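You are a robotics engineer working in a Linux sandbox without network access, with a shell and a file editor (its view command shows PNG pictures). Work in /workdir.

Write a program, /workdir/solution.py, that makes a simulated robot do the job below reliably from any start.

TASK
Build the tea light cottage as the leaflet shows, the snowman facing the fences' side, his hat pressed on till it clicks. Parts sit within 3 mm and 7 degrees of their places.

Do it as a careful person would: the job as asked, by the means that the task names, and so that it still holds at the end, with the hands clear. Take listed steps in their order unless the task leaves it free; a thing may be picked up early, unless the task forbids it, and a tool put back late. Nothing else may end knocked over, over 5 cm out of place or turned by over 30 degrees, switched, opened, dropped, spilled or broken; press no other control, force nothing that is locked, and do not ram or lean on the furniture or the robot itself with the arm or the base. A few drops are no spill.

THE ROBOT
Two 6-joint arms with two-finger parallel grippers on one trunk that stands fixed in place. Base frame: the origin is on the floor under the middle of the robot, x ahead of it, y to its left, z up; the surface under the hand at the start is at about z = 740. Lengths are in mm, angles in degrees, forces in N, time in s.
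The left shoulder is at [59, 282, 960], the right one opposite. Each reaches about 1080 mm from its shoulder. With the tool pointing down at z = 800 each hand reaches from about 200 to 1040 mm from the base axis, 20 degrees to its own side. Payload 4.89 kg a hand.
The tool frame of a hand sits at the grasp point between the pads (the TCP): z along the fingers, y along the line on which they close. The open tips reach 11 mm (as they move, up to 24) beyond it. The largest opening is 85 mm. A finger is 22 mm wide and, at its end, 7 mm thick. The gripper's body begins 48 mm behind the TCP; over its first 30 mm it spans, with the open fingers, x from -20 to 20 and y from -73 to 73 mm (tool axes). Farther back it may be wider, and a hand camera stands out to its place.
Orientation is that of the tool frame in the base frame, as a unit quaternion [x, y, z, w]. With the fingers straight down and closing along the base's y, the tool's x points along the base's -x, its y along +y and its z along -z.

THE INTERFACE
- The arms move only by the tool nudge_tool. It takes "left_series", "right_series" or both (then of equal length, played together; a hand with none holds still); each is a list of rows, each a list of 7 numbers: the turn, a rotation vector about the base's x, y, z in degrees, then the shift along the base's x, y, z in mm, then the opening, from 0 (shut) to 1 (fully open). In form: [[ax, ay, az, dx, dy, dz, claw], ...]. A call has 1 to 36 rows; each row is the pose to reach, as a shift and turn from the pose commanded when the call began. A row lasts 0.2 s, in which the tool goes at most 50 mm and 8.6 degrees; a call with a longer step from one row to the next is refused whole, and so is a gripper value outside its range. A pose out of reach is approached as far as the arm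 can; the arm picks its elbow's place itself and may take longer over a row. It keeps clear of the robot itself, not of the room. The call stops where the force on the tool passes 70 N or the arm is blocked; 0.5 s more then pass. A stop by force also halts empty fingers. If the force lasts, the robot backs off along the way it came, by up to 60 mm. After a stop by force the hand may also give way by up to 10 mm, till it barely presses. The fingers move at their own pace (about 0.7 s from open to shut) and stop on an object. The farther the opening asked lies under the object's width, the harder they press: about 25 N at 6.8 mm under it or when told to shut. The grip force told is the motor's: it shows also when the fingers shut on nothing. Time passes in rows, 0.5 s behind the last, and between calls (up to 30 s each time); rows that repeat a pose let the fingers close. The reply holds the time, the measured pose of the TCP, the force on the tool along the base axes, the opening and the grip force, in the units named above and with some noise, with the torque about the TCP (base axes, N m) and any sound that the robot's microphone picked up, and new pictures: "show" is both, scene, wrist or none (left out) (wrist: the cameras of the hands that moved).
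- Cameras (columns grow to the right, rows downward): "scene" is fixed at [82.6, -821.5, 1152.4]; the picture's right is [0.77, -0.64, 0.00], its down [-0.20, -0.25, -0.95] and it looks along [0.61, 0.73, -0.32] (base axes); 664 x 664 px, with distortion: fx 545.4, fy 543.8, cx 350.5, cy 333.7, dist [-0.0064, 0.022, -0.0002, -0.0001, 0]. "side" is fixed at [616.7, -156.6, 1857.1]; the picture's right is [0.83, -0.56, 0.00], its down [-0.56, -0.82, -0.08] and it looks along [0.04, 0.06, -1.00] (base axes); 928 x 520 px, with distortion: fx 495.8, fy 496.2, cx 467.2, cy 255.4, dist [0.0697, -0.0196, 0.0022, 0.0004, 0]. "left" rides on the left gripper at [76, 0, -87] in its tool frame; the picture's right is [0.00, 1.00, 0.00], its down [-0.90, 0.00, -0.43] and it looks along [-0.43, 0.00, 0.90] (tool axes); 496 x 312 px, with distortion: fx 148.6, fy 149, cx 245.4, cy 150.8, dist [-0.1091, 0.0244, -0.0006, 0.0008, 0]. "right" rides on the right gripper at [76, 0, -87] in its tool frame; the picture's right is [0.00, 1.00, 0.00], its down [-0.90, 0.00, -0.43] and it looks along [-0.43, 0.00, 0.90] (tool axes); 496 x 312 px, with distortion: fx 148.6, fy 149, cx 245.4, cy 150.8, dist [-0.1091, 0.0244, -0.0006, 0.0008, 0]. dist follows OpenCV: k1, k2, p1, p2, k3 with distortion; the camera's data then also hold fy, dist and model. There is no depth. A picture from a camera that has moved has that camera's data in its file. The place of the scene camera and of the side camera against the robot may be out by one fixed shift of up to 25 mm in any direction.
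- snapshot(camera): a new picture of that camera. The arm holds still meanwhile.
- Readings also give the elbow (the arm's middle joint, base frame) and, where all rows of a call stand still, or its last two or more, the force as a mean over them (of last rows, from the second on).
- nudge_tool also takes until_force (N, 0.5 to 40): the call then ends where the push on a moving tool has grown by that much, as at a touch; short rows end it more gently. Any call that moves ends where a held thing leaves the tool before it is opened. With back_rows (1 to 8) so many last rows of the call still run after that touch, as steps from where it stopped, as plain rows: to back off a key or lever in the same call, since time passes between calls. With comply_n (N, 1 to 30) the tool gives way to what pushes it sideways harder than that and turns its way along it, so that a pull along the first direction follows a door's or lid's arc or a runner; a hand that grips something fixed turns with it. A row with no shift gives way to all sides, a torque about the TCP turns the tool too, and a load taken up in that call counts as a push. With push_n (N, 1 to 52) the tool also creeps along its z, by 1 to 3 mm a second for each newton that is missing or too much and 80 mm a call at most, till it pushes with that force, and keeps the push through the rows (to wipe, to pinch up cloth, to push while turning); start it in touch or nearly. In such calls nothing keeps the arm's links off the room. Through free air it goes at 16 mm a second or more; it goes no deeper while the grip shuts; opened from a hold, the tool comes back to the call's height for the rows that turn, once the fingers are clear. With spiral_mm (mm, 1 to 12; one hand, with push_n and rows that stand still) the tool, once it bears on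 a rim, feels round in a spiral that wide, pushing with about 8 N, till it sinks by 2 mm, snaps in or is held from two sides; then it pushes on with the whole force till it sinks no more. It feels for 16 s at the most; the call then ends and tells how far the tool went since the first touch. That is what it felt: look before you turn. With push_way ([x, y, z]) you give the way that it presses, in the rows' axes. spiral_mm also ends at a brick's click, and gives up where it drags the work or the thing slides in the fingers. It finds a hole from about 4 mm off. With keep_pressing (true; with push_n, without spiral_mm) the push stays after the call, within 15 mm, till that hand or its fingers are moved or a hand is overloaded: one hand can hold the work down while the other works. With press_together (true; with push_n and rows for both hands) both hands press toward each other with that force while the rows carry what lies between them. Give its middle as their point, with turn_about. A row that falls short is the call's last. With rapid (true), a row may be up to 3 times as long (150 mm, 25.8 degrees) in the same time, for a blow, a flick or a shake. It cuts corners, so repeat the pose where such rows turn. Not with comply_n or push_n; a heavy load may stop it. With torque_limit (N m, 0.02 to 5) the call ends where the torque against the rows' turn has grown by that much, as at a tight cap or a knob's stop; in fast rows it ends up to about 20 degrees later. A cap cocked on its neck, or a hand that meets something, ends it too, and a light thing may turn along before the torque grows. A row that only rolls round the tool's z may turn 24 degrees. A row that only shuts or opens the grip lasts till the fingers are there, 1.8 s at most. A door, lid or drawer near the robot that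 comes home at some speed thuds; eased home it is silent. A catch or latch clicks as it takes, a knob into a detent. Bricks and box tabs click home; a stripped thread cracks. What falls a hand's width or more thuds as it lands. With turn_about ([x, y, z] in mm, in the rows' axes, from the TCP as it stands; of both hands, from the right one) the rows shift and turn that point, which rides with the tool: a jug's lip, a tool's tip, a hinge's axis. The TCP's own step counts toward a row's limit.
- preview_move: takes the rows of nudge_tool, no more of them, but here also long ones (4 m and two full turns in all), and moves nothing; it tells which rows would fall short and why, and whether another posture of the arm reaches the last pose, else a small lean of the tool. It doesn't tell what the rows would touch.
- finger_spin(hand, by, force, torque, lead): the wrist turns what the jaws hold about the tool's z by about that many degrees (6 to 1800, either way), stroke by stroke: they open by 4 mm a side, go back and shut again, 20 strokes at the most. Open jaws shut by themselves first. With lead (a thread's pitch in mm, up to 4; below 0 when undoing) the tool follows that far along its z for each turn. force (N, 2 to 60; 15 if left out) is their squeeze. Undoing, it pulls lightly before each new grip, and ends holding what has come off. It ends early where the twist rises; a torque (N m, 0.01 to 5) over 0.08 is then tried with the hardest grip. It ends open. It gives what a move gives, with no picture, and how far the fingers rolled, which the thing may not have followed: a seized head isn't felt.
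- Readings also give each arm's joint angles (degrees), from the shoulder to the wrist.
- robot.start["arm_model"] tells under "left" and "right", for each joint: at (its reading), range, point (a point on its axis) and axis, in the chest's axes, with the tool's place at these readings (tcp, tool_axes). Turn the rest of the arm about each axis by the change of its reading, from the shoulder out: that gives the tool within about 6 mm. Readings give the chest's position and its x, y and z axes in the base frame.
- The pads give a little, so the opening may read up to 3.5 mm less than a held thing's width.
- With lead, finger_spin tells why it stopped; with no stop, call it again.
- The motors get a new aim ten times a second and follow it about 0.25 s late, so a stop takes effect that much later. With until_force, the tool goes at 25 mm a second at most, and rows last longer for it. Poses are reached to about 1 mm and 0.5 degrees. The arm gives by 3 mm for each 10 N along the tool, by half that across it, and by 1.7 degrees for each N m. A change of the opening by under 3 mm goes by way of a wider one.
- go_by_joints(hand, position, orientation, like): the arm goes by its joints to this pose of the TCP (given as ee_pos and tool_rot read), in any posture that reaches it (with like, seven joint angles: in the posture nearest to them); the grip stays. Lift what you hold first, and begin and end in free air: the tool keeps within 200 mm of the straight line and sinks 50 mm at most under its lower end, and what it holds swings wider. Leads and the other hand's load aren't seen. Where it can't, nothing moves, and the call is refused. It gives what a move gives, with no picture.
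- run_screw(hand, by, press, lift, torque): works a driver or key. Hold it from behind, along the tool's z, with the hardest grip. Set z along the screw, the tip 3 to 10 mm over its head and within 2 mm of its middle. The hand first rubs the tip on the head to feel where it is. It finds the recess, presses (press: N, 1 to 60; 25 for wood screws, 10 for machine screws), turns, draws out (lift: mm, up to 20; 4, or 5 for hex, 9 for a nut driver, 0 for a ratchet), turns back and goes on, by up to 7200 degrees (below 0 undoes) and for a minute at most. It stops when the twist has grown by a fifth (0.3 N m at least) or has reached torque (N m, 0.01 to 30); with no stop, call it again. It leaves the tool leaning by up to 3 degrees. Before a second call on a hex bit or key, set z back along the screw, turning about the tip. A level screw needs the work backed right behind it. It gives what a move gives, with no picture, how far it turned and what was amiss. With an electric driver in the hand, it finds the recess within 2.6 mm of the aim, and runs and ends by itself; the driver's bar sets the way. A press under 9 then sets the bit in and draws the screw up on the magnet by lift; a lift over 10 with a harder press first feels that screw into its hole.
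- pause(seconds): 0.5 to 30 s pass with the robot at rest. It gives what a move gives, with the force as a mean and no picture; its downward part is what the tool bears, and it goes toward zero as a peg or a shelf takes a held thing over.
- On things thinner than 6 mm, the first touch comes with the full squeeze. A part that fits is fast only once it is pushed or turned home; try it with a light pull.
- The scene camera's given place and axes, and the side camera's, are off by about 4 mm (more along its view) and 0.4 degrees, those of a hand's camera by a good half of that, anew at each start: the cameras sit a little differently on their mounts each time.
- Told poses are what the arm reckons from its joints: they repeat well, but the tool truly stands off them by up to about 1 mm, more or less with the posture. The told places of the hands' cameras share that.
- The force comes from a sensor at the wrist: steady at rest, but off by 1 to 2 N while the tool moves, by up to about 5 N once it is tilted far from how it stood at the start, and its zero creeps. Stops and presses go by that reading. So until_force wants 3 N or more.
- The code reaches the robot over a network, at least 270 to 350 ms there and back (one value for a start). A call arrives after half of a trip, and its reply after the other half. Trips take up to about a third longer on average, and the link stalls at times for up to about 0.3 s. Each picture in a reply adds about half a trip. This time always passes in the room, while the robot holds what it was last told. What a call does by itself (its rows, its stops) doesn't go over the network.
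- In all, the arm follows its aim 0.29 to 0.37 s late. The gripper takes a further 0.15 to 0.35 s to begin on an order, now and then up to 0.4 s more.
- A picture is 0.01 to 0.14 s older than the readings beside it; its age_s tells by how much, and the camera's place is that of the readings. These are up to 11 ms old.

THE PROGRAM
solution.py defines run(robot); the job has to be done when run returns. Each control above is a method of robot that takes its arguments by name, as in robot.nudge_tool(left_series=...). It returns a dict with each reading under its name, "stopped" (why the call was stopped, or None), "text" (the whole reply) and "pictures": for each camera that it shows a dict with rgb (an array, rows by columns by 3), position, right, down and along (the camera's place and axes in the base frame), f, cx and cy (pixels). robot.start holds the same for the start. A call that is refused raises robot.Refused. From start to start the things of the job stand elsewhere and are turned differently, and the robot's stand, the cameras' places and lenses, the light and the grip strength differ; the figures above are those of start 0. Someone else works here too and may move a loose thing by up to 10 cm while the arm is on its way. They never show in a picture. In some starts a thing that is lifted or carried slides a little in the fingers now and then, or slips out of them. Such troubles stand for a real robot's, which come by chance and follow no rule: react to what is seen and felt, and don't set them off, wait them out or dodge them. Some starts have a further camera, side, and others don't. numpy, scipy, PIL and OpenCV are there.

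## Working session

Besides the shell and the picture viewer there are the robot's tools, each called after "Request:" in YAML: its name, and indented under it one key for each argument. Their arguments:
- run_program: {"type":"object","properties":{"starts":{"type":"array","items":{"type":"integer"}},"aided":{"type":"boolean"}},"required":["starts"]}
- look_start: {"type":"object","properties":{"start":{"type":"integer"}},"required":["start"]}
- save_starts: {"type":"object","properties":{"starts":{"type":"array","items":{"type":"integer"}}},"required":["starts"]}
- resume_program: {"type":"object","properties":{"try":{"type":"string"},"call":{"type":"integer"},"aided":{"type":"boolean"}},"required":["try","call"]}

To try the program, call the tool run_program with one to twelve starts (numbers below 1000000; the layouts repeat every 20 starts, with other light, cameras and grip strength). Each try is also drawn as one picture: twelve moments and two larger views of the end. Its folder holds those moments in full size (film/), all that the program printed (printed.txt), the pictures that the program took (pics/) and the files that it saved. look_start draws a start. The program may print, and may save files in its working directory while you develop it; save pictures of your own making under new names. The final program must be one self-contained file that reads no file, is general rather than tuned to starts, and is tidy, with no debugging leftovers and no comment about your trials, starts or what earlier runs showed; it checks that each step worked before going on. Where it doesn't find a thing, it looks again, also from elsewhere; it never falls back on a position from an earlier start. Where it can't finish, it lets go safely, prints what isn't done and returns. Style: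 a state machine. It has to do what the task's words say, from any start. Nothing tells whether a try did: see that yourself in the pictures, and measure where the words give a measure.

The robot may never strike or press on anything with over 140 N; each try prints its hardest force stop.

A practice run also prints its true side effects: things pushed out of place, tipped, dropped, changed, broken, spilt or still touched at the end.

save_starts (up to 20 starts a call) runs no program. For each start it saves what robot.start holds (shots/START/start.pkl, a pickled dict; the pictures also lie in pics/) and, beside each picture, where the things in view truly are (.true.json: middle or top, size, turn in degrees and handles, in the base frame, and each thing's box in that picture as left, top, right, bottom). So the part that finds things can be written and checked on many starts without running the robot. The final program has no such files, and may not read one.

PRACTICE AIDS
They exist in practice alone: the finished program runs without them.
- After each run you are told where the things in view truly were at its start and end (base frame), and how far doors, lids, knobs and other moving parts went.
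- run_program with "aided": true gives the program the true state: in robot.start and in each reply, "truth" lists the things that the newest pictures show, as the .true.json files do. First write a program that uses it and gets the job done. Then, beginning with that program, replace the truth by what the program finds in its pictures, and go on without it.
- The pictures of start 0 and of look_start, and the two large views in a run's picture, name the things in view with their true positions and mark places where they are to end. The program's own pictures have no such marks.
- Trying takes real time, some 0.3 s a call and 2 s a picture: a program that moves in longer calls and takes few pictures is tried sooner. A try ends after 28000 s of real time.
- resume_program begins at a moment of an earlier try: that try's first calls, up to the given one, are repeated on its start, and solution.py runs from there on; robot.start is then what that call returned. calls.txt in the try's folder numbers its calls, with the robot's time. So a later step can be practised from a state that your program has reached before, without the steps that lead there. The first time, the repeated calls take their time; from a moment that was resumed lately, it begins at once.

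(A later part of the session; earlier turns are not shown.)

```bash
cd /workdir; cat src/c_vision.py src/d_search.py
```

```text
# ---------------------------------------------------------------------------------- pictures

GAMMA = 2.2
NEAR = 130.0  # nearer edges count for less, as the models' own errors show in them


@functools.lru_cache(maxsize=None)
def pixel_rays(lens, width, height):
    """The unit ray of each pixel in the camera's axes."""
    fx, fy, cx, cy, *distortion = lens
    pixels = np.mgrid[:height, :width][::-1].reshape(2, -1, 1).transpose(1, 2, 0).astype(float)
    flat = cv2.undistortPointsIter(pixels, np.array([[fx, 0, cx], [0, fy, cy], [0, 0, 1]]),
                                   np.array(distortion), None, None, (3, 40, 1e-6))
    return unit(np.dstack([flat.reshape(height, width, 2), np.ones((height, width))])).astype('f4')


def sample(image, pixels, method=cv2.INTER_LINEAR):
    """The image's values at pixel positions of any array shape."""
    flat = pixels.reshape(-1, 2).astype('f4')
    padded = np.resize(flat, (len(flat) // 1024 + 1, 1024, 2))
    values = cv2.remap(image, padded, None, method, borderMode=cv2.BORDER_REPLICATE)
    return values.reshape(-1, *image.shape[2:])[:len(flat)].reshape(pixels.shape[:-1] + image.shape[2:])


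@dataclass(eq=False)
class Camera:
    """What is learnt about a hand camera: its pose in the tool frame, and its colour cast."""
    mount: np.ndarray
    white: np.ndarray = field(default_factory=lambda: np.full(3, 170.0))


class View:
    """One picture, with the hand that carries its camera and stands in it."""

    def __init__(self, picture, camera, hand):
        self.camera, self.hand = camera, hand
        self.lens = (picture['f'], picture.get('fy', picture['f']), picture['cx'], picture['cy'],
                     *picture.get('dist', np.zeros(5)))
        self.rgb = np.asarray(picture['rgb'])
        self.size = np.array(self.rgb.shape[1::-1])

    @property
    def pose(self):
        return self.hand.pose @ self.camera.mount

    @property
    def eye(self):
        return self.pose[:3, 3]

    def image(self):
        return cv2.GaussianBlur((self.rgb / self.camera.white).astype('f4'), (0, 0), 0.6)

    def light(self):
        """The picture in linear light, where blur leaves an edge in its place."""
        return cv2.GaussianBlur((self.rgb / self.camera.white).astype('f4') ** GAMMA, (0, 0), 0.6)

    def project(self, points):
        return self.project_local(*np.moveaxis(apply(inv(self.pose), points), -1, 0))

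    def project_local(self, x, y, z):
        fx, fy, cx, cy, k1, k2, p1, p2, k3 = map(float, self.lens)
        depth = np.maximum(z, 1e-2)
        x, y = np.clip(x / depth, -3, 3), np.clip(y / depth, -3, 3)
        r2 = x * x + y * y
        gain = 1 + r2 * (k1 + r2 * (k2 + r2 * k3)) + 2 * (p1 * y + p2 * x)
        return np.stack([fx * (x * gain + p2 * r2) + cx, fy * (y * gain + p1 * r2) + cy], -1)

    def rays(self, pixels):
        return unit(sample(pixel_rays(self.lens, *self.size), pixels) @ self.pose[:3, :3].T)

    def exposed(self, colours):
        return np.minimum(colours, 255 / self.camera.white)

    def holds(self, pixels, margin=0):
        return ((pixels >= margin) & (pixels <= self.size - 1 - margin)).all(-1)


class Outline:
    """Points on the edges of some bodies that a view should show, with the colour step at each."""

    def __init__(self, bodies, view, scene, shadowed=False):
        self.view = view
        eye, segments = view.eye, []
        for body in bodies:
            shape = body.shape
            facing = (shape.normals @ apply(inv(body.pose), eye) + shape.offsets > 0)[shape.edge_faces]
            shown = facing.any(1) & (shape.creased | ~facing.all(1))
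            segments.append(apply(body.pose, shape.edges[shown]))
        starts, ends = np.vstack(segments).transpose(1, 0, 2)
        lengths = norm(view.project(ends) - view.project(starts), axis=1).clip(1e-3, 400)
        counts = np.ceil(lengths ** 0.8 / 1.5).astype(int)
        edge = np.repeat(np.arange(len(counts)), counts)
        along = (np.arange(len(edge)) - (counts.cumsum() - counts)[edge] + 0.5) / counts[edge]
        ways = (ends - starts)[edge]
        points = starts[edge] + along[:, None] * ways
        pixels = view.project(points)
        across = unit(view.project(points + 0.1 * unit(ways)) - pixels)[:, ::-1] * (1, -1)
        inside = view.holds(pixels, 4)
        points, pixels, across, edge = points[inside], pixels[inside], across[inside], edge[inside]
        probes = [unit(points - eye), view.rays(pixels - 0.6 * across), view.rays(pixels + 0.6 * across)]
        nearness, owner, classes, colour = (
            np.split(values, 3) for values in trace([view.hand, *bodies, *scene], eye, np.vstack(probes)))
        self.step = view.exposed(colour[2]) - view.exposed(colour[1])
        jump = np.abs(nearness[2] - nearness[1]) > 0.06 * np.maximum(nearness[1], nearness[2])
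        ranges = norm(points - eye, axis=1)
        keep = (nearness[0] * (ranges - 0.6) < 1) & (owner[1] != 0) & (owner[2] != 0)
        keep &= (norm(self.step, axis=1) > 0.05) | jump
        if shadowed:
            self.step = ALBEDO[classes[2]] - ALBEDO[classes[1]]
        self.points, self.across, self.step = points[keep], across[keep], self.step[keep]
        self.share = (np.minimum(lengths / counts / 1.5, 1)[edge] * np.minimum(ranges / NEAR, 1) ** 4)[keep]

    def responses(self, pixels, offsets):
        """How strongly the picture steps in the expected way, at offsets across each edge."""
        spots = np.r_[offsets[:2] - 1, offsets] + 0.5
        profile = sample(self.view.light, pixels[:, None] + spots[:, None] * self.across[:, None],
                         cv2.INTER_CUBIC)
        level = np.maximum(profile.mean(1, keepdims=True), 0.03)
        slope = (profile[:, 2:] - profile[:, :-2]) / (GAMMA * level ** (1 - 1 / GAMMA))
        size = norm(self.step, axis=1, keepdims=True)
        trust = size ** 2 / (size ** 2 + 0.25 ** 2)
        return trust * (slope * unit(self.step)[:, None]).sum(2) + (1 - trust) * norm(slope, axis=2)

    def match(self, pixels, reach):
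        """The offset of the likeliest edge within reach of each pixel, and its strength."""
        offsets = np.arange(-np.ceil(reach) - 0.5, np.ceil(reach) + 0.6, 0.5)
        response = self.responses(pixels, offsets)
        left, middle, right = response[:, :-2], response[:, 1:-1], response[:, 2:]
        peaks = np.where((middle > left) & (middle >= right), np.maximum(middle, 0), 0)
        best = (np.sqrt(peaks) * np.exp(-(offsets[1:-1] / reach) ** 2)).argmax(1)
        left, middle, right, strength = (values[np.arange(len(best)), best]
                                         for values in (left, middle, right, peaks))
        fraction = 0.25 * (right - left) / np.maximum(2 * middle - left - right, 1e-6)
        return offsets[1:-1][best] + fraction.clip(-0.25, 0.25), strength

    def jacobian(self, points, frame):
        """How far each edge moves across itself, per mm and degree of a motion in the frame."""
        base = self.view.project(points)
        gradient = np.stack([((self.view.project(points + 0.01 * axis) - base) * self.across).sum(1)
                             for axis in frame[:3, :3].T], 1) / 0.01
        return np.hstack([gradient, np.radians(np.cross(apply(inv(frame), points), gradient))])


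def fit(bodies, views, scene, spread, frame=None, reaches=(4, 2.5, 1.5), mount_spread=None, shadowed=False):
    """Moves the bodies, as one, so that their edges fall on those in the views.

    spread is the prior's deviation for three shifts and three turns in the frame. With
    mount_spread the error of the camera's mount is fitted too. Returns which part of the
    edges that tell about these motions was found in place.
    """
    frame = pose(bodies[0].middle) if frame is None else frame
    scene = [body for body in scene if body not in bodies]
    prior = 1 / np.maximum(np.r_[spread, mount_spread or np.zeros(6)], 1e-4) ** 2
    state, camera = np.zeros(12), views[0].camera
    first_poses, first_mount = [body.pose for body in bodies], camera.mount
    motion = np.eye(4)
    for reach in reaches:
        outlines = [Outline(bodies, view, scene, shadowed) for view in views]
        outlines = [(outline, apply(inv(motion), outline.points)) for outline in outlines]
        for _ in range(3):
            rows, misses, weights, strengths, expected = [np.zeros((0, 12))], [[]], [[]], [[]], [[]]
            for outline, first_points in outlines:
                points = apply(motion, first_points)
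                miss, strength = outline.match(outline.view.project(points), reach)
                rows.append(np.hstack([outline.jacobian(points, frame),
                                       -outline.jacobian(points, outline.view.pose)]))
                misses.append(miss)
                weights.append(outline.share * strength ** 2 / (strength ** 2 + 0.06 ** 2) / 0.6 ** 2)
                strengths.append(strength)
                expected.append(outline.share * norm(outline.step, axis=1).clip(0.2, 0.4) ** 2)
            rows, misses, weights, expected = map(np.concatenate, (rows, misses, weights, expected))
            change = np.zeros(12)
            for scale in (0.6, 0.4, 0.3, 0.3):
                robust = weights / (1 + ((misses - rows @ change) / (scale * reach)) ** 2)
                information = rows.T * robust @ rows + np.diag(prior)
                change = np.linalg.solve(information, rows.T * robust @ misses - prior * state)
            state += change
            motion = frame @ twist(state[:6]) @ inv(frame)
            for body, first_pose in zip(bodies, first_poses):
                body.pose = motion @ first_pose
            if mount_spread:
                camera.mount = first_mount @ twist(state[6:])
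    met = (np.abs(misses - rows @ change) < 0.8) & (np.concatenate(strengths) > 0.025)
    expected *= np.sqrt(rows ** 2 @ (1 / prior))
    return expected @ met / (expected.sum() + 1e-6)


def traits(image):
    """Brightness contrast and hue, in which shadows count for little."""
    red, green, blue = np.moveaxis(np.log(image + 0.2), 2, 0)
    brightness = (red + green + blue) / 3
    return np.dstack([brightness - 0.8 * cv2.GaussianBlur(brightness, (0, 0), 3.5),
                      1.2 * (red - green), 1.2 * (green - blue)])


@dataclass
class Merit:
    """How much better the views are explained with a body than without it."""
    gain: float  # the fall of the squared error
    share: float  # which part of the error around the body that is
    energy: float  # the square sum of what it adds, small where it is hardly in view
    body: Body


def imprint(body, view, scene, margin):
    """In a window round the body: what it adds, what the scene leaves unexplained, its pixels."""
    pixels = view.project(body.corners)
    low = np.maximum(pixels.min(0) - margin, 0).astype(int)
    high = np.minimum(pixels.max(0) + margin + 1, view.size).astype(int)
    if (high - low).min() < margin + 4:
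        return None
    fine = 2 if np.prod(high - low) < 9000 else 1
    columns, rows = ((np.arange(a * fine, b * fine) + 0.5) / fine - 0.5 for a, b in zip(low, high))
    rays = view.rays(np.dstack(np.meshgrid(columns, rows)).reshape(-1, 2))
    near, owner, _, behind = trace([view.hand, *scene], view.eye, rays)
    own_near, _, _, own = trace([body], view.eye, rays)
    covered = own_near > near

    def shrunk(values):
        image = values.reshape(len(rows), len(columns), -1).astype('f4')
        return cv2.resize(image, tuple(high - low), interpolation=cv2.INTER_AREA)

    def seen(colours):
        blurred = cv2.GaussianBlur(shrunk(colours ** GAMMA), (0, 0), 0.9) ** (1 / GAMMA)
        return traits(view.exposed(blurred)).astype('f4')

    around = np.ones((5, 5))
    clear = (cv2.dilate(shrunk((owner == 0) & ~covered), around) == 0)[..., None]
    counted = (cv2.dilate(shrunk(covered), around) > 0)[..., None] & clear
    without = seen(behind)
    return ((seen(np.where(covered[:, None], own, behind)) - without) * counted,
            (traits(view.image[low[1]:high[1], low[0]:high[0]]) - without) * clear, counted.astype('f4'))


def merit(body, views, scene, shifts=np.zeros((1, 3))):
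    """The merit of the body at the best of some small shifts."""
    scene = [other for other in scene if other is not body]
    product, unexplained, energy = np.zeros(len(shifts)), np.zeros(len(shifts)), 0.0
    for view in views:
        moves = (view.project(body.middle + shifts) - view.project(body.middle)).clip(-40, 40)
        pad = int(np.ceil(np.abs(moves).max()))
        layers = imprint(body, view, scene, 8 + pad)
        if layers:
            added, rest, counted = layers
            rest = np.pad(rest, ((pad, pad), (pad, pad), (0, 0)))
            product += sample(cv2.matchTemplate(rest, added, cv2.TM_CCORR), moves + pad)
            unexplained += sample(cv2.matchTemplate((rest ** 2).sum(2), counted, cv2.TM_CCORR), moves + pad)
            energy += (added ** 2).sum()
    gain = 2 * product - energy
    share = gain / (unexplained + 8)
    k = (share - 0.002 * norm(shifts, axis=1)).argmax()
    return Merit(gain[k], share[k], energy, body.at(pose(shifts[k]) @ body.pose))


def grid(reach, step, first=X, second=Y):
    """Shifts that cover a square."""
    steps = np.arange(-reach, reach + step / 2, step)
    return np.array([a * first + b * second for a in steps for b in steps])

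# ------------------------------------------------------------------------------------ search

def hue(colours):
    return np.diff(colours, axis=-1) / (colours.sum(-1, keepdims=True) + 0.2)


def table_white(views):
    """The table's colour in a camera; where it is overexposed, the dark hand tells the level."""
    colours = np.vstack([view.rgb[:150:3, 100:-100:3].reshape(-1, 3) for view in views]).astype(float)
    bright = colours.mean(1) > 0.7 * np.percentile(colours.mean(1), 80)
    white = np.median(colours[bright & (np.ptp(colours, axis=1) < 0.22 * colours.max(1))], axis=0)
    hand = np.median([view.rgb[-25:, 230:270] for view in views])
    return np.maximum(white, 5 * hand) if white.max() > 250 else white


def table_area(views):
    """The outline of the light table top, as the half planes that bound it."""
    x, y = np.mgrid[200:1150:10, -900:900:10]
    points = np.dstack([x, y, np.full(x.shape, TABLE_Z)])
    votes = np.zeros(x.shape)
    for view in views:
        pixels = view.project(points)
        colours = sample(view.image, pixels)
        plain = (norm(hue(colours), axis=2) < 0.02) & (colours.mean(2) > 0.7)
        votes += np.where(plain, 1, -1) * (view.holds(pixels) & (pixels[..., 1] < view.size[1] / 2))
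    _, labels = cv2.connectedComponents(cv2.erode((votes > 0).astype('u1'), np.ones((3, 3))))
    sizes = np.bincount(labels.ravel()) * (np.arange(labels.max() + 1) > 0)
    return ConvexHull(points[(sizes > 0.2 * sizes.max())[labels], :2]).equations - (0, 0, 10)


def within(area, points):
    return (points[..., :2] @ area[:, :2].T + area[:, 2] < 0).all(-1)


class Evidence:
    """For each pixel of a view, how well each colour explains what the known things don't."""

    def __init__(self, view, scene, area):
        self.view, self.maps, self.likeness = view, {}, {}
        self.rays = pixel_rays(view.lens, *view.size).reshape(-1, 3) @ view.pose[:3, :3].T
        self.nearness, self.expected = np.zeros(len(self.rays)), np.zeros(self.rays.shape)
        ranges = (TABLE_Z - view.eye[2]) / np.minimum(self.rays[:, 2], -1e-3)
        self.on_table = within(area, view.eye + self.rays * ranges[:, None])
        self.plain = np.zeros(len(self.rays), bool)
        self.hues, self.brightness = hue(view.image), view.image.mean(2)
        self.usable = self.explained = None
        self.add([view.hand, *scene])

    def grid(self, values):
        return values.reshape(*self.view.size[::-1], *values.shape[1:]).astype('f4')

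    def add(self, bodies):
        nearness, _, classes, colours = trace(bodies, self.view.eye, self.rays)
        covered = nearness > self.nearness
        if covered.any():
            self.nearness[covered], self.expected[covered] = nearness[covered], colours[covered]
            self.plain[covered] = PLAIN[classes[covered]]
            self.maps, self.explained = {}, None

    def explain(self):
        expected = self.view.exposed(cv2.GaussianBlur(self.grid(self.expected), (0, 0), 1.0))
        hues, brightness = hue(expected).astype('f4'), expected.mean(2).astype('f4')
        ratio = (self.brightness + 0.1) / (brightness + 0.1)
        shade = cv2.medianBlur((100 * ratio.clip(0.6, 1.2)).astype('u1'), 41) / np.float32(100)
        hue_slack, slack = (cv2.morphologyEx(values, cv2.MORPH_GRADIENT, np.ones((3, 3)))
                            for values in (hues, np.log(brightness + 0.1)))
        error = (((self.hues - hues) / (0.011 + 0.7 * hue_slack + 0.1 * np.abs(hues))) ** 2).sum(2)
        error += (np.log(ratio / shade) / (0.08 + 0.7 * slack)) ** 2
        self.explained = np.exp(-error / 2)
        self.usable = cv2.erode(self.grid(self.plain & self.on_table), np.ones((5, 5)))

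    def of(self, colour):
        if colour not in self.likeness:
            albedo = ALBEDO[colour]
            shade = (self.brightness / albedo.mean()).clip(0.4, 1.3)
            nearest = self.view.exposed(shade[..., None] * albedo).astype('f4')
            slack = 0.008 + 0.3 * norm(hue(albedo)) + 0.004 / (self.brightness[..., None] + 0.05)
            error = (((self.hues - hue(nearest)) / slack) ** 2).sum(2)
            error += ((self.brightness - nearest.mean(2)) / 0.08) ** 2
            self.likeness[colour] = np.exp(-error / 2).astype('f4')
        if self.explained is None:
            self.explain()
        if colour not in self.maps:
            like, explained = self.likeness[colour], self.explained
            self.maps[colour] = self.usable * ((1 - explained) * (1.2 * like - 0.2)
                                               + explained * (0.85 * like - 1))
        return self.maps[colour]

    def support(self, shape, poses, count):
        """The evidence for each pose, summed over so many points of the shape's skin."""
        points, faces, areas = (values[:count] for values in shape.skin)
        totals = np.zeros(len(poses))
        local = (inv(self.view.pose) @ poses).astype('f4')
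        middles = local[:, :3, :3] @ shape.middle + local[:, :3, 3]
        seen = np.flatnonzero(self.view.holds(self.view.project_local(*middles.T), -shape.radius / 2))
        if len(seen):
            axes, origins = local[seen, :3, :3], local[seen, :3, 3:]
            spots = axes @ points.T.astype('f4') + origins
            facing = -(spots * (axes @ shape.normals[faces].T.astype('f4'))).sum(1)
            ranges = np.sqrt((spots ** 2).sum(1))
            pixels = self.view.project_local(*spots.transpose(1, 0, 2))
            column, row = (pixels.clip(0, self.view.size - 1) + 0.5).astype('i4').transpose(2, 0, 1)
            index = row * self.view.size[0] + column
            weights = np.maximum(facing, 0) / ranges ** 3 * self.view.holds(pixels)
            weights *= self.nearness[index] * (ranges - 4) < 1
            for colour in np.unique(shape.colours[faces]):
                own = shape.colours[faces] == colour
                totals[seen] += (self.of(colour).ravel()[index[:, own]] * weights[:, own]) @ areas[own]
        return totals * self.view.lens[0] ** 2 * len(shape.skin[0]) / len(points)


@functools.lru_cache(maxsize=None)
def resting_poses(name):
    """The ways a part can rest on a level surface at z = 0, upright first."""
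    shape = KINDS[name].shape
    hull = ConvexHull(shape.corners)
    centre = np.average(shape.skin[0], 0, shape.skin[2])
    poses = [shift(z=-shape.corners[:, 2].min())]
    for plane, triangle in zip(hull.equations, shape.corners[hull.simplices]):
        weights = np.linalg.solve(np.r_[np.c_[triangle.T, plane[:3]], [[1, 1, 1, 0]]], np.r_[centre, 1])
        if weights[:3].min() > -0.02 and all(other[2, :3] @ plane[:3] > -0.97 for other in poses):
            axes = Rotation.align_vectors([-Z], [plane[:3]])[0].as_matrix()
            poses.append(pose((0, 0, -plane[3]), axes))
    return np.array(poses)


class Search:
    """Finds things in a set of views, given what is known of the scene."""

    def __init__(self, views, scene, area):
        self.views, self.scene, self.area = views, list(scene), area
        self.evidence = [Evidence(view, scene, area) for view in views]
        self.random = np.random.default_rng(len(scene))

    def add(self, body):
        self.scene.append(body)
        for evidence in self.evidence:
            evidence.add([body])

    def support(self, shape, poses, count):
        total = sum(evidence.support(shape, poses, count) for evidence in self.evidence)
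        return np.where(within(self.area, poses[:, :3, 3]), total, -1e9)

    def proposals(self, kind, stances, count):
        """Poses that put a point of the skin behind a pixel that speaks for its colour."""
        points, faces, _ = kind.shape.skin
        colours, batches = kind.shape.colours[faces], []
        for colour in np.unique(colours):
            own = points[colours == colour]
            odds = np.array([cv2.blur(evidence.of(colour), (3, 3))[::2, ::2]
                             for evidence in self.evidence]).clip(0).astype(float) ** 2 + 1e-9
            size = int(count * (len(own) / len(points) + 1 / len(set(colours))) / 2)
            which, row, column = np.unravel_index(
                self.random.choice(odds.size, size, p=odds.ravel() / odds.sum()), odds.shape)
            poses = stances[self.random.integers(len(stances), size=size)]
            turns = np.outer(self.random.uniform(-kind.swivel, kind.swivel, size), Z)
            poses[:, :3, :3] = Rotation.from_rotvec(turns, degrees=True).as_matrix() @ poses[:, :3, :3]
            spots = (poses[:, :3, :3] @ self.random.choice(own, size)[..., None])[..., 0] + poses[:, :3, 3]
            for k, view in enumerate(self.views):
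                rays = view.rays(2.0 * np.c_[column, row][which == k])
                ranges = (spots[which == k, 2] - view.eye[2]) / np.minimum(rays[:, 2], -1e-3)
                poses[which == k, :3, 3] += view.eye + rays * ranges[:, None] - spots[which == k]
            batches.append(poses)
        return np.concatenate(batches)

    def climb(self, shape, poses, tilting):
        """Improves each pose by random steps that grow shorter."""
        reach = 3 + shape.radius / 8
        spread = np.array([reach, reach, 3 * tilting, 10 * tilting, 10 * tilting, 14])
        for scale in (1, 0.8, 0.6, 0.45, 0.3, 0.2, 0.12):
            steps = self.random.normal(size=(len(poses), 20, 6)) * spread * scale
            steps[:, 0] = 0
            trials = np.repeat(poses, 20, axis=0)
            middles = trials[:, :3, :3] @ shape.middle + trials[:, :3, 3] + steps.reshape(-1, 6)[:, :3]
            trials[:, :3, :3] = (Rotation.from_rotvec(steps.reshape(-1, 6)[:, 3:], degrees=True).as_matrix()
                                 @ trials[:, :3, :3])
            trials[:, :3, 3] = middles - trials[:, :3, :3] @ shape.middle
            scores = self.support(shape, trials, 300).reshape(-1, 20)
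            poses = trials[np.arange(len(poses)) * 20 + scores.argmax(1)]
        return poses, scores.max(1)

    def possible(self, shape, poses):
        """Those of the poses in which the shape neither floats nor is sunk into a known thing."""
        points = np.r_[[shape.middle], shape.skin[0][:40]] @ poses[:, :3, :3].transpose(0, 2, 1)
        points[:, 0, 2] = (poses[:, 2, :3] @ shape.corners.T).min(1) - 5
        points += poses[:, None, :3, 3]
        inside = np.zeros(points.shape[:2], bool)
        for body in self.scene:
            near = norm(points - body.middle, axis=2) < body.shape.radius
            inside[near] |= body.shape.distance(apply(inv(body.pose), points[near])) < -2
        faults = inside[:, 1:].mean(1) + ~inside[:, 0]
        return poses[faults <= max(0.15, faults.min())]

    def best(self, kind, stances, tilting):
        """The merit of that body of this kind which explains the views best."""
        shape = kind.shape
        poses = self.proposals(kind, stances, 6000)
        poses = self.possible(shape, poses[np.argsort(-self.support(shape, poses, 60))[:1500]])[:600]
        poses = distinct(shape, poses, self.support(shape, poses, 300), 24, 2)
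        poses, scores = self.climb(shape, poses, False)
        count = 14 if shape.radius < 70 else 4
        trials = [(placed, False) for placed in distinct(shape, poses, scores, count, 2)]
        if tilting:
            poses, scores = self.climb(shape, distinct(shape, poses, scores, 8, 3), True)
            trials += [(placed, True) for placed in distinct(shape, poses, scores, 4, 2)]
        slid = []
        for placed, free in trials:
            body = Body(kind.name, shape, placed)
            slid.append((merit(body, best_views(body, self.views, 3), self.scene, grid(18, 1.5)), free))
        results = []
        for found, free in sorted(slid, key=lambda trial: -trial[0].share)[:4]:
            body, views = found.body, best_views(found.body, self.views, 4)
            fit([body], views, self.scene, (4, 4, 4 * free, 8 * free, 8 * free, 8), reaches=(4, 3, 2))
            results.append((merit(body, views, self.scene).share - 0.03 * free, body))
        body = max(results, key=lambda result: result[0])[1]
        views = best_views(body, self.views, 4)
        body.pose = likeliest_turn(body, views, self.scene)
        return merit(body, views, self.scene)


def distinct(shape, poses, scores, count, per_place):
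    """The best poses, but only a few of them from any one place."""
    middles = poses[:, :3, :3] @ shape.middle + poses[:, :3, 3]
    chosen = []
    for k in np.argsort(-scores):
        if len(chosen) < count and (norm(middles[chosen] - middles[k], axis=1) < 20).sum() < per_place:
            chosen.append(k)
    return poses[chosen]


def best_views(body, views, count):
    """The views that show the most of a body."""
    points = apply(body.pose, body.shape.skin[0][:60])

    def shown(view):
        rays = points - view.eye
        free = trace([view.hand], view.eye, unit(rays))[0] * norm(rays, axis=1) < 1
        return (free & view.holds(view.project(points))).mean() / norm(body.middle - view.eye)

    return sorted(views, key=shown, reverse=True)[:count]


def likeliest_turn(body, views, scene):
    """The body's pose, turned to that one of its nearly equal aspects which the views show."""
    scene = [other for other in scene if other is not body]
    count = KINDS[body.name].lookalikes
    trials = [body.at(body.pose @ turn(Z, 360 * k / count)) for k in range(count)]
    if count > 1:
        trials.sort(key=lambda trial: -merit(trial, views, scene).gain)
    return trials[0].pose
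```

```bash
cd /workdir; cat src/e_arm.py src/f_plan.py src/g_world.py
```

```text
# -------------------------------------------------------------------------------------- arms

DOWN = turn(Y, 180)
CAMERA_AT = (76, 0, -87)
PARKING = np.array([340, 380, 1080])  # of the left hand; the right one's is opposite


class Trouble(Exception):
    """A move could not be planned, or it did not go as planned."""


def tool_pose(state):
    """The pose for a position, a tilt about x and y, and a turn about the vertical."""
    return pose(state[:3]) @ turn((*state[3:5], 0)) @ turn(Z, state[5]) @ DOWN


def tool_state(tool):
    tilt = unit(np.cross(-Z, tool[:3, 2])) * lean(tool @ DOWN)
    return np.r_[tool[:3, 3], tilt[:2], heading(turn(-tilt) @ tool @ DOWN)]


def leg(start, end, step=30.0):
    """The poses on the way from one tool state to another."""
    count = max(norm((end - start)[:3]) / step, (norm((end - start)[3:5]) + abs(end - start)[5]) / 7.5)
    return [tool_pose(state) for state in np.linspace(start, end, int(count + 0.99) + 1)[1:]]


def hand_at(tool, opening):
    return Body('hand', hand_shape(int(np.clip(round(opening), 0, OPEN))), tool)


@dataclass
class Posture:
    stretch: float  # from the shoulder to the wrist's first joint
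    roll: float  # the angle of the last joint
    joints: np.ndarray  # the middles of the wrist's three joints, and a point of the forearm


class Arm:
    """One arm: what it has been told, what it reads, what it holds and how it gets somewhere."""

    def __init__(self, robot, side):
        self.robot, self.side = robot, side
        self.shoulder = np.add(robot.start['chest position'], robot.start['arm_model'][side]['point'][0])
        self.parking = pose(PARKING * (1, np.sign(self.shoulder[1]), 1)) @ DOWN
        self.parked_partner = hand_at(pose(self.parking[:3, 3] * (1, -1, 1)) @ DOWN, OPEN)
        self.load = self.grip = self.first_grip = self.held_width = None
        self.clicked = False
        self.read(robot.start)
        self.aim, self.opening = self.tool, min(self.width, OPEN)
        picture = robot.start['pictures'][side]
        axes = Rotation.from_matrix(np.transpose([picture[name] for name in ('right', 'down', 'along')]))
        self.camera = Camera(inv(self.tool) @ pose(picture['position'], axes.as_matrix()))

    def read(self, reply):
        self.reply = reply
        self.tool = pose(reply[f'{self.side}_ee_pos'],
                         Rotation.from_quat(reply[f'{self.side}_tool_rot']).as_matrix())
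        self.width, self.force = reply[f'{self.side}_width'], reply[f'{self.side}_contact_force']
        self.clicked |= bool(re.search('heard.*(snap|click)', reply['text']))
        if self.load:
            self.load.pose = self.tool @ inv(self.grip)

    def hold(self, body):
        self.load, self.held_width, self.clicked = body, self.width, False
        self.grip = self.first_grip = inv(body.pose) @ self.tool

    @property
    def slipped(self):
        """Whether the pads have lost the place at which they held the load."""
        return self.load is not None and self.width < min(0.8 * self.held_width, self.held_width - 3)

    def posture(self, tool, slack=0.0):
        """How the arm stands with the tool there; None if that is near or beyond its limits."""
        wrist = tool[:3, 3] - 242 * tool[:3, 2]
        (x, y, _), offset = wrist - self.shoulder, -134 * np.sign(self.shoulder[1])
        if np.hypot(x, y) < 260 - slack:
            return None
        bearing = np.arctan2(y, x) - np.arcsin(offset / np.hypot(x, y))
        left = np.array([-np.sin(bearing), np.cos(bearing), 0])
        link = np.cross(tool[:3, 2], left)
        if norm(link) < 0.45 - slack / 100:
            return None
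        link = unit(link)
        roll = np.degrees(np.arctan2(link @ tool[:3, 1], -link @ tool[:3, 0]))
        first = wrist - 100 * link - offset * left
        stretch = norm(first - self.shoulder)
        if stretch > 800 + slack or abs(roll) > 163 + slack:
            return None
        forearm = first + 0.3 * (self.shoulder - first)
        return Posture(stretch, roll, np.array([wrist, wrist - 100 * link, first, forearm]))

    def room(self, tool, opening, obstacles, enough=15.0):
        """The free space round the hand and the wrist at a pose; below zero if out of reach."""
        posture = self.posture(tool, 10)
        if posture is None:
            return -100.0
        for body in obstacles:
            if norm(posture.joints - body.middle, axis=1).min() < body.shape.radius + 80:
                enough = min(enough, body.shape.distance(apply(inv(body.pose), posture.joints)).min() - 58)
        return gap(hand_at(tool, opening), obstacles, enough)

    def clear(self, poses, obstacles, margin, sag=0):
        """Whether the hand and its load keep the margin at all these poses."""
        opening = self.width if self.load else self.opening
        return all(self.room(tool, opening, obstacles, margin) >= margin
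                   and (not self.load or gap(self.load.at(shift(z=-sag) @ tool @ inv(self.grip)),
                                             obstacles, margin) >= margin)
                   for tool in poses)

    def drawn_in(self, point, inset):
        """The point, moved level toward the shoulder, but not too near it."""
        way = (self.shoulder - point) * (1, 1, 0)
        return point + np.clip(norm(way) - 330, 0, inset) * unit(way)

    def route(self, goal, obstacles):
        """The lowest free way to the goal (up, across and down), or None."""
        obstacles = [body for body in obstacles if body is not self.load]
        start, end = tool_state(self.aim), tool_state(goal)
        spin = (end[5] - start[5] + 180) % 360 - 180
        detours = sorted(itertools.product((0, 25, 50, 80, 120, 170), (0, 70, 150)), key=sum)
        for (margin, narrows), (rise, inset), way in itertools.product(
                ((14, 3), (6, 0)), detours, (spin, spin - np.copysign(360, spin))):
            end[5] = start[5] + way
            up, over = (np.r_[self.drawn_in(state[:3], inset)[:2], max(start[2], end[2]) + rise, state[3:]]
                        for state in (start, end))
            legs = leg(start, up), leg(up, over), leg(over, end)
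            postures = [self.posture(tool, 10) for tool in itertools.chain(*legs)]
            if (all(postures) and all(abs(a.roll - b.roll) < 90 for a, b in zip(postures, postures[1:]))
                    and self.clear(legs[0][-1:] + leg(up, over, 20), obstacles, margin, margin)
                    and self.clear(legs[0] + legs[2], obstacles, narrows)):
                return sum(legs, [])
        return None

    def send(self, poses, opening=None, look=False, **options):
        """One call along the poses; an opening is taken up at the end. Returns why it stopped."""
        openings = [self.opening] * len(poses)
        if opening is not None:
            self.opening = min(opening, OPEN)
        extra = (opening is not None) + 2 * look + (not poses)
        poses, openings = poses + ([self.aim] + poses)[-1:] * extra, openings + [self.opening] * extra
        rows = [[*rotation_vector(tool @ inv(self.aim)), *(tool - self.aim)[:3, 3], width / OPEN]
                for tool, width in zip(poses, openings)]
        if look:
            options['show'] = 'wrist'
        options[f'{self.side}_series'] = np.array(rows).tolist()
        held = not self.slipped
        try:
            self.read(self.robot.nudge_tool(**options))
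        except self.robot.Refused as refusal:
            raise Trouble(f'a move was refused ({refusal})') from refusal
        stopped, way = self.reply['stopped'], unit((poses[-1] - self.aim)[:3, 3])
        self.aim = poses[-1]
        if stopped and 'until_force' in options:
            self.aim = pose(way * (way @ (self.tool - self.aim)[:3, 3])) @ self.aim
        if stopped and ('until_force' not in options or norm((self.tool - self.aim)[:3, 3]) > 2):
            self.aim = self.tool
        if held and self.slipped:
            raise Trouble(f'the {self.load.name} has slipped')
        return stopped

    def follow(self, poses, opening=None, look=False):
        """Goes along the poses through free air; with look, it returns the view from the end."""
        while True:
            now, poses = poses[:20], poses[20:]
            stopped = self.send(now) if poses else self.send(now, opening, look)
            if stopped:
                raise Trouble(stopped)
            if now:  # the joints stick at random round the commanded pose, so the readings are averaged
                self.aim = pose((self.tool - self.aim)[:3, 3] / 4) @ self.aim
            if not poses:
                return self.view() if look else None

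    def travel(self, goal, obstacles, look=False):
        poses = self.route(goal, obstacles)
        if poses is None:
            raise Trouble(f'the {self.side} arm finds no free way')
        return self.follow(poses, look=look)

    def line(self, goal, step=30.0):
        start, end = tool_state(self.aim), tool_state(goal)
        end[5] = start[5] + (end[5] - start[5] + 180) % 360 - 180
        return leg(start, end, step)

    def view(self):
        return View(self.reply['pictures'][self.side], self.camera, hand_at(self.tool, self.width))

    def vantage(self, tool, obstacles):
        """The pose, or one a little above or nearer, at which the open hand is well clear."""
        for rise, inset in sorted(itertools.product((0, 25, 50, 90), (0, 35, 80)), key=sum):
            trial = pose(self.drawn_in(tool[:3, 3], inset) + rise * Z, tool[:3, :3])
            if self.posture(trial) and self.room(trial, OPEN, obstacles, 10) >= 10:
                return trial
        return None


# ---------------------------------------------------------------------------------- planning

HOVER, POISE = 35.0, 6.0  # heights over its entry at which a held part is looked at
APPROACH, RELEASE = 12.0, 8.0  # how much wider than a part the fingers come and go
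BACK_OFF = 45.0


@dataclass(eq=False)
class Place:
    """Where a part is to go: its pose on a carrier, and the height at which it enters there."""
    carrier: Body
    offset: np.ndarray
    entry: float
    final: bool = False
    aside: np.ndarray = field(default_factory=lambda: np.zeros(3))  # the side it comes from

    @property
    def pose(self):
        return self.carrier.pose @ self.offset

    def above(self, height):
        """The part's pose at a height over its entry."""
        aside = self.carrier.pose[:3, :3] @ self.aside * (height > POISE)
        return pose(aside + (self.entry + height) * Z) @ self.pose


@dataclass(eq=False)
class Move:
    """How a part gets to a place: the arm, the tool's pose on the part and the width held."""
    part: Body
    place: Place
    arm: Arm
    grip: np.ndarray
    width: float
    cost: float


class Guesses:
    """By how much a place may lie off its measure (x, y, heading), given where the part didn't go in."""

    def __init__(self, kind):
        self.kind = kind
        self.offsets = np.random.default_rng(0).standard_t(3, (800, 3)) * (0.5, 0.5, kind.doubt)
        self.weights = np.ones(len(self.offsets))
        self.best, self.misses = np.zeros(3), 0

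    def fitting(self, offset):
        errors = np.abs(self.offsets - offset)
        return (errors[:, :2] + np.radians(errors[:, 2:]) * self.kind.foot[::-1] < self.kind.play).all(1)

    def rule_out(self, offset):
        self.weights[self.fitting(offset)] *= 0.1
        self.best = max(self.offsets, key=lambda other: self.weights @ self.fitting(other))
        self.misses += 1


@functools.lru_cache(maxsize=None)
def grips(name):
    """All tool poses on a part, with the width and the cost of each."""
    options = [(pose(pinch.point) @ turn(Z, direction + flip) @ DOWN @ turn(Y, pitch)
                @ shift(z=depth - fingertip(pinch.width)), pinch.width, pinch.cost + 0.5 * rank)
               for pinch in KINDS[name].pinches
               for direction, flip, pitch, (rank, depth) in itertools.product(
                   pinch.headings, (0, 180), range(-180, 180, 15), enumerate(pinch.depths))]
    frames, widths, costs = (np.array(values) for values in zip(*options))
    if KINDS[name].faced:
        costs += 3 * ((frames @ (*CAMERA_AT, 1))[:, 1] > -30)
    return frames, widths, costs


def slant(tools):
    return np.degrees(np.arccos(np.clip(-tools[..., 2, 2], -1, 1)))


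def station_cost(arm, tool, width, spare, lifted, obstacles):
    """The cost of taking or leaving a part with the tool there; infinite if it can't be done."""
    path = [tool @ shift(z=-BACK_OFF * k / 2) for k in range(3)]
    if slant(tool) > 5:
        path += [shift(z=BACK_OFF * k / 2) @ tool for k in (1, 2)]
    postures = [arm.posture(step) for step in path + [lifted]]
    if not all(postures):
        return np.inf
    opening = min(width + spare, OPEN)
    room = arm.room(tool, width, obstacles, 6.0)
    for step in path + [lifted]:
        room = arm.room(step, opening, obstacles, room) if room >= 1 else room
    if room < 1:
        return np.inf
    stretch, roll = (max(abs(getattr(posture, name)) for posture in postures) for name in ('stretch', 'roll'))
    return 0.3 * (6 - room) + max(stretch - 760, 0) / 60 + max(roll - 135, 0) / 40


def plan_move(part, place, arms, obstacles, failed=(), budget=14.0):
    """The cheapest way to bring a part to a place in one grip, or None; it shuns failed moves."""
    kind = KINDS[part.name]
    frames, widths, costs = grips(part.name)
    others = [body for body in obstacles if body is not part]
    turns = np.array([turn(Z, 360 * k / kind.symmetry) for k in range(kind.symmetry)])
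    takes, leaves = part.pose @ frames, (place.pose @ turns)[:, None] @ frames
    base = costs + (slant(takes) / 30) ** 1.5 + (slant(leaves) / 30) ** 1.5
    base[(slant(takes) > 62) | (slant(leaves) > 62)] = np.inf
    spin = (3 - np.einsum('gij,tgij->tg', takes[:, :3, :3], leaves[..., :3, :3])) / 20
    base = np.array([base + spin + (3 - np.einsum('ij,gij->g', arm.aim[:3, :3], takes[:, :3, :3])) / 20
                     + (norm(part.middle - arm.shoulder) + norm(place.pose[:3, 3] - arm.shoulder)) / 1000
                     for arm in arms])
    for move in failed:
        if move.arm in arms:
            alike = np.einsum('ij,gij->g', move.grip[:3, :3], frames[:, :3, :3]) > 2.8
            base[arms.index(move.arm)] += 0.4 + 0.8 * alike
    known, best = {}, None

    def station(arm, tool, width, spare, lift):
        key = (arm.side, spare, *tool.round(1).ravel())
        if key not in known:
            known[key] = station_cost(arm, tool, width, spare, lift @ tool, others + [arm.parked_partner])
        return known[key]

    @functools.lru_cache(maxsize=None)
    def fits_round(g):
        return gap(hand_at(part.pose @ frames[g], widths[g] + APPROACH), [part], 1.0) >= 1

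    for a, t, g in zip(*np.unravel_index(np.argsort(base, axis=None), base.shape)):
        cost = base[a, t, g]
        if cost >= budget:
            break
        cost += station(arms[a], takes[g], widths[g], APPROACH, shift(z=BACK_OFF))
        if cost < budget and fits_round(g):
            cost += station(arms[a], leaves[t, g], widths[g], RELEASE, place.above(HOVER) @ inv(place.pose))
            if cost < budget:
                best = Move(part, replace(place, offset=place.offset @ turns[t]), arms[a],
                            frames[g], widths[g], cost)
                budget = cost
    return best


# ------------------------------------------------------------------------------------- world

FOUND, SURE = 0.2, 0.6  # shares of the error that a thing must explain
TRAYS = ('large tray', 'small tray')
CARRIERS = (*TRAYS, 'plinth')


def composite(kind, riders):
    """A carrier and the (name, offset) parts that stand in it, as one kind of thing."""
    return replace(kind, shape=Shape(kind.shape.source + [
        (apply(offset, corners), *colours)
        for name, offset in riders for corners, *colours in KINDS[name].shape.source]))


def stances(name, tops=(0, TRAY, PLINTH), upright=False):
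    """The poses in which a thing can rest at these heights, but for its position and heading."""
    rests = resting_poses(name)
    if not KINDS[name].pinches:
        return shift(z=TABLE_Z) @ rests[:1]
    poses = [shift(z=TABLE_Z + top) @ rest for top in tops for rest in rests[:1 if upright else None]]
    sunk = [shift(z=TABLE_Z + top - SOCKET) for top in tops if top and name in SOCKETS]
    return np.array(poses + sunk)


def levelled(body, stance):
    """The body's pose, put into a stance with the least turn and with no shift of its middle."""
    upward = body.pose[:3, :3] @ stance[2, :3]
    righting = pose(axes=Rotation.align_vectors([Z], [upward])[0].as_matrix())
    result = about(body.middle, righting) @ body.pose
    result[2, 3] = stance[2, 3]
    return result


class World:
    """What is known of the table and of the things on it."""

    def __init__(self):
        self.table = Body('table', TABLE, shift(z=TABLE_Z))
        self.bodies, self.walls, self.area = [self.table], [], None
        self.seats = {}  # for a part that stands in the plinth or a tray: that, and its pose there

    def bound(self, views):
        """Finds the table top; the room's walls are taken to stand at its far and left edges."""
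        self.area = table_area(views)
        points = np.mgrid[200:1150:5, -900:900:5].reshape(2, -1).T
        far, left = points[within(self.area, points)].max(0)
        self.walls = [Body('wall', Shape([(box(x, y, (0, 1500)), 'table')]), pose())
                      for x, y in (((far + 20, far + 300), 1500), (1500, (left - 5, left + 300)))]

    def named(self, name):
        return [body for body in self.bodies if body.name == name]

    def without(self, *bodies):
        return [body for body in self.bodies if body not in bodies]

    def riders(self, carrier):
        return [part for part, (base, _) in self.seats.items() if base is carrier]

    def ground(self, point):
        """How high over the table the plinth or tray under a point is."""
        carriers = [body for body in self.bodies if body.name in CARRIERS]
        nearness = trace([self.table, *carriers], np.r_[point[:2], TABLE_Z + 50], -Z[None])[0][0]
        return min((0, TRAY, PLINTH), key=lambda top: abs(50 - 1 / nearness - top))

    def seat(self, part, carrier, offset):
        self.seats[part] = carrier, offset
        part.pose = carrier.pose @ offset

    def put(self, body, new_pose):
        body.pose = new_pose
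        for part in self.riders(body):
            part.pose = new_pose @ self.seats[part][1]

    def forget(self, body):
        self.seats.pop(body, None)
        self.bodies = self.without(body)

    def discover(self, names, views, upright=True):
        """Searches for one more thing of each name, a tray with its parts. True if it found any."""
        search, count = Search(views, self.bodies, self.area), len(self.bodies)
        for name in names:
            kind, found = KINDS[name], None
            riders = [rider for rider in SLOTS.get(name, ()) if KINDS[rider[0]].slotted]
            poses = stances(name, (0, TRAY), True) if upright else stances(name)
            for _ in range(3):
                if found is None or found.share < 1.5 * FOUND:
                    other = search.best(composite(kind, riders), poses, bool(kind.pinches))
                    found = other if found is None or other.share > found.share else found
            if found.share > FOUND or name in ('plinth', 'leaflet'):
                body = Body(name, kind.shape, found.body.pose)
                for part_name, offset in riders:
                    self.seat(Body(part_name, KINDS[part_name].shape, None), body, offset)
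                for new in [body, *self.riders(body)]:
                    self.bodies.append(new)
                    search.add(new)
        return len(self.bodies) > count

    def track(self, carrier, views, reaches=(4, 2.5, 1.5)):
        """Fits a carrier with all that stands in it, after a search if it has been moved."""
        group = [carrier, *self.riders(carrier)]
        rest, stance, before = self.without(*group), stances(carrier.name), carrier.pose

        def fits_at(guess):
            self.put(carrier, levelled(carrier.at(guess), stance[0]))
            return fit(group, views, rest, (3, 3, 1, 0.15, 0.15, 2), reaches=reaches) > 0.5

        if fits_at(before):
            return True
        kind = composite(KINDS[carrier.name], [(part.name, self.seats[part][1]) for part in group[1:]])
        found = Search(views, rest, self.area).best(kind, stance, False)
        if found.share > FOUND and fits_at(found.body.pose):
            return True
        self.put(carrier, before)
        return False

    def settle(self, part, views):
        """Fits a loose part; it rests flat unless the views clearly show it tilted."""
        rest = self.without(part)
        free = merit(part, views, rest, grid(10, 1)).body
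        free.pose = likeliest_turn(free, views, rest)
        fit([free], views, rest, (4, 4, 4, 8, 8, 8), reaches=(5, 3, 2, 1.5))
        corners = part.shape.corners
        flat = part.at(min((levelled(free, stance) for stance in stances(part.name, [self.ground(free.middle)])),
                           key=lambda trial: norm(apply(trial, corners) - free.corners)))
        fit([flat], views, rest, (3, 3, 0.3, 0, 0, 6), reaches=(3, 2, 1.5))
        tilted, resting = merit(free, views, rest), merit(flat, views, rest)
        return tilted if tilted.share > resting.share + 0.04 else resting

    def locate(self, part, views):
        """Updates a part's pose from close views, also if it was moved. False if it isn't there."""
        if part in self.seats:
            self.track(self.seats[part][0], views)
            standing = part.at(part.pose)
            fit([standing], views, self.without(part), (0.4, 0.4, 0.1, 0, 0, 1), reaches=(2, 1.5))
            if merit(standing, views, self.without(part)).share > SURE:
                part.pose = standing.pose
                return True
        found = self.settle(part, views)
        if found.share < SURE:
            x, y, _ = part.middle
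            near = np.vstack([self.area, [(a, b, -a * x - b * y - 140) for a, b, _ in (X, -X, Y, -Y)]])
            other = Search(views, self.without(part), near).best(KINDS[part.name], stances(part.name), True)
            before, part.pose = part.pose, other.body.pose
            other, part.pose = self.settle(part, views), before
            found = other if other.share > found.share + 0.05 else found
        if norm(found.body.middle - part.middle) > 5:
            self.seats.pop(part, None)
        part.pose = found.body.pose
        return found.share > FOUND

    def missing(self, part, views):
        """Whether the views should show much of the part's outline, and do not."""
        rest = self.without(part)
        shown = sum(Outline([part], view, rest).share.sum() for view in views)
        return shown > 60 and fit([part.at(part.pose)], views, rest, np.ones(6), reaches=(2.5, 1.5)) < 0.3

    def clearing(self, part):
        """A point of the table near the robot that has much room round it."""
        points = np.array([(x, y, TABLE_Z) for x in range(400, 760, 20) for y in range(-400, 300, 20)])
        room = np.min([body.shape.distance(apply(inv(body.pose), points + 10 * Z))
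                       for body in self.without(part, self.table)], axis=0)
        return points[np.argmax(room.clip(0, 130) - norm(points - (520, 0, TABLE_Z), axis=1) / 10)]

    def stopovers(self, part):
        """Places where a part can be set down to be gripped anew: free slots, then the table."""
        for tray in sum(map(self.named, TRAYS), []):
            for name, slot in SLOTS[tray.name]:
                vacant = gap(part.at(tray.pose @ slot), self.without(part, tray, self.table)) > 3
                if SOCKETS[name] == SOCKETS.get(part.name) and vacant:
                    yield Place(tray, slot, SOCKET)
        x, y, _ = self.clearing(part)
        for lying in resting_poses(part.name)[int(part.name in SOCKETS):]:
            for degrees in range(0, 360, 45):
                yield Place(self.table, spot(x, y, 0, degrees) @ lying, 0)
```

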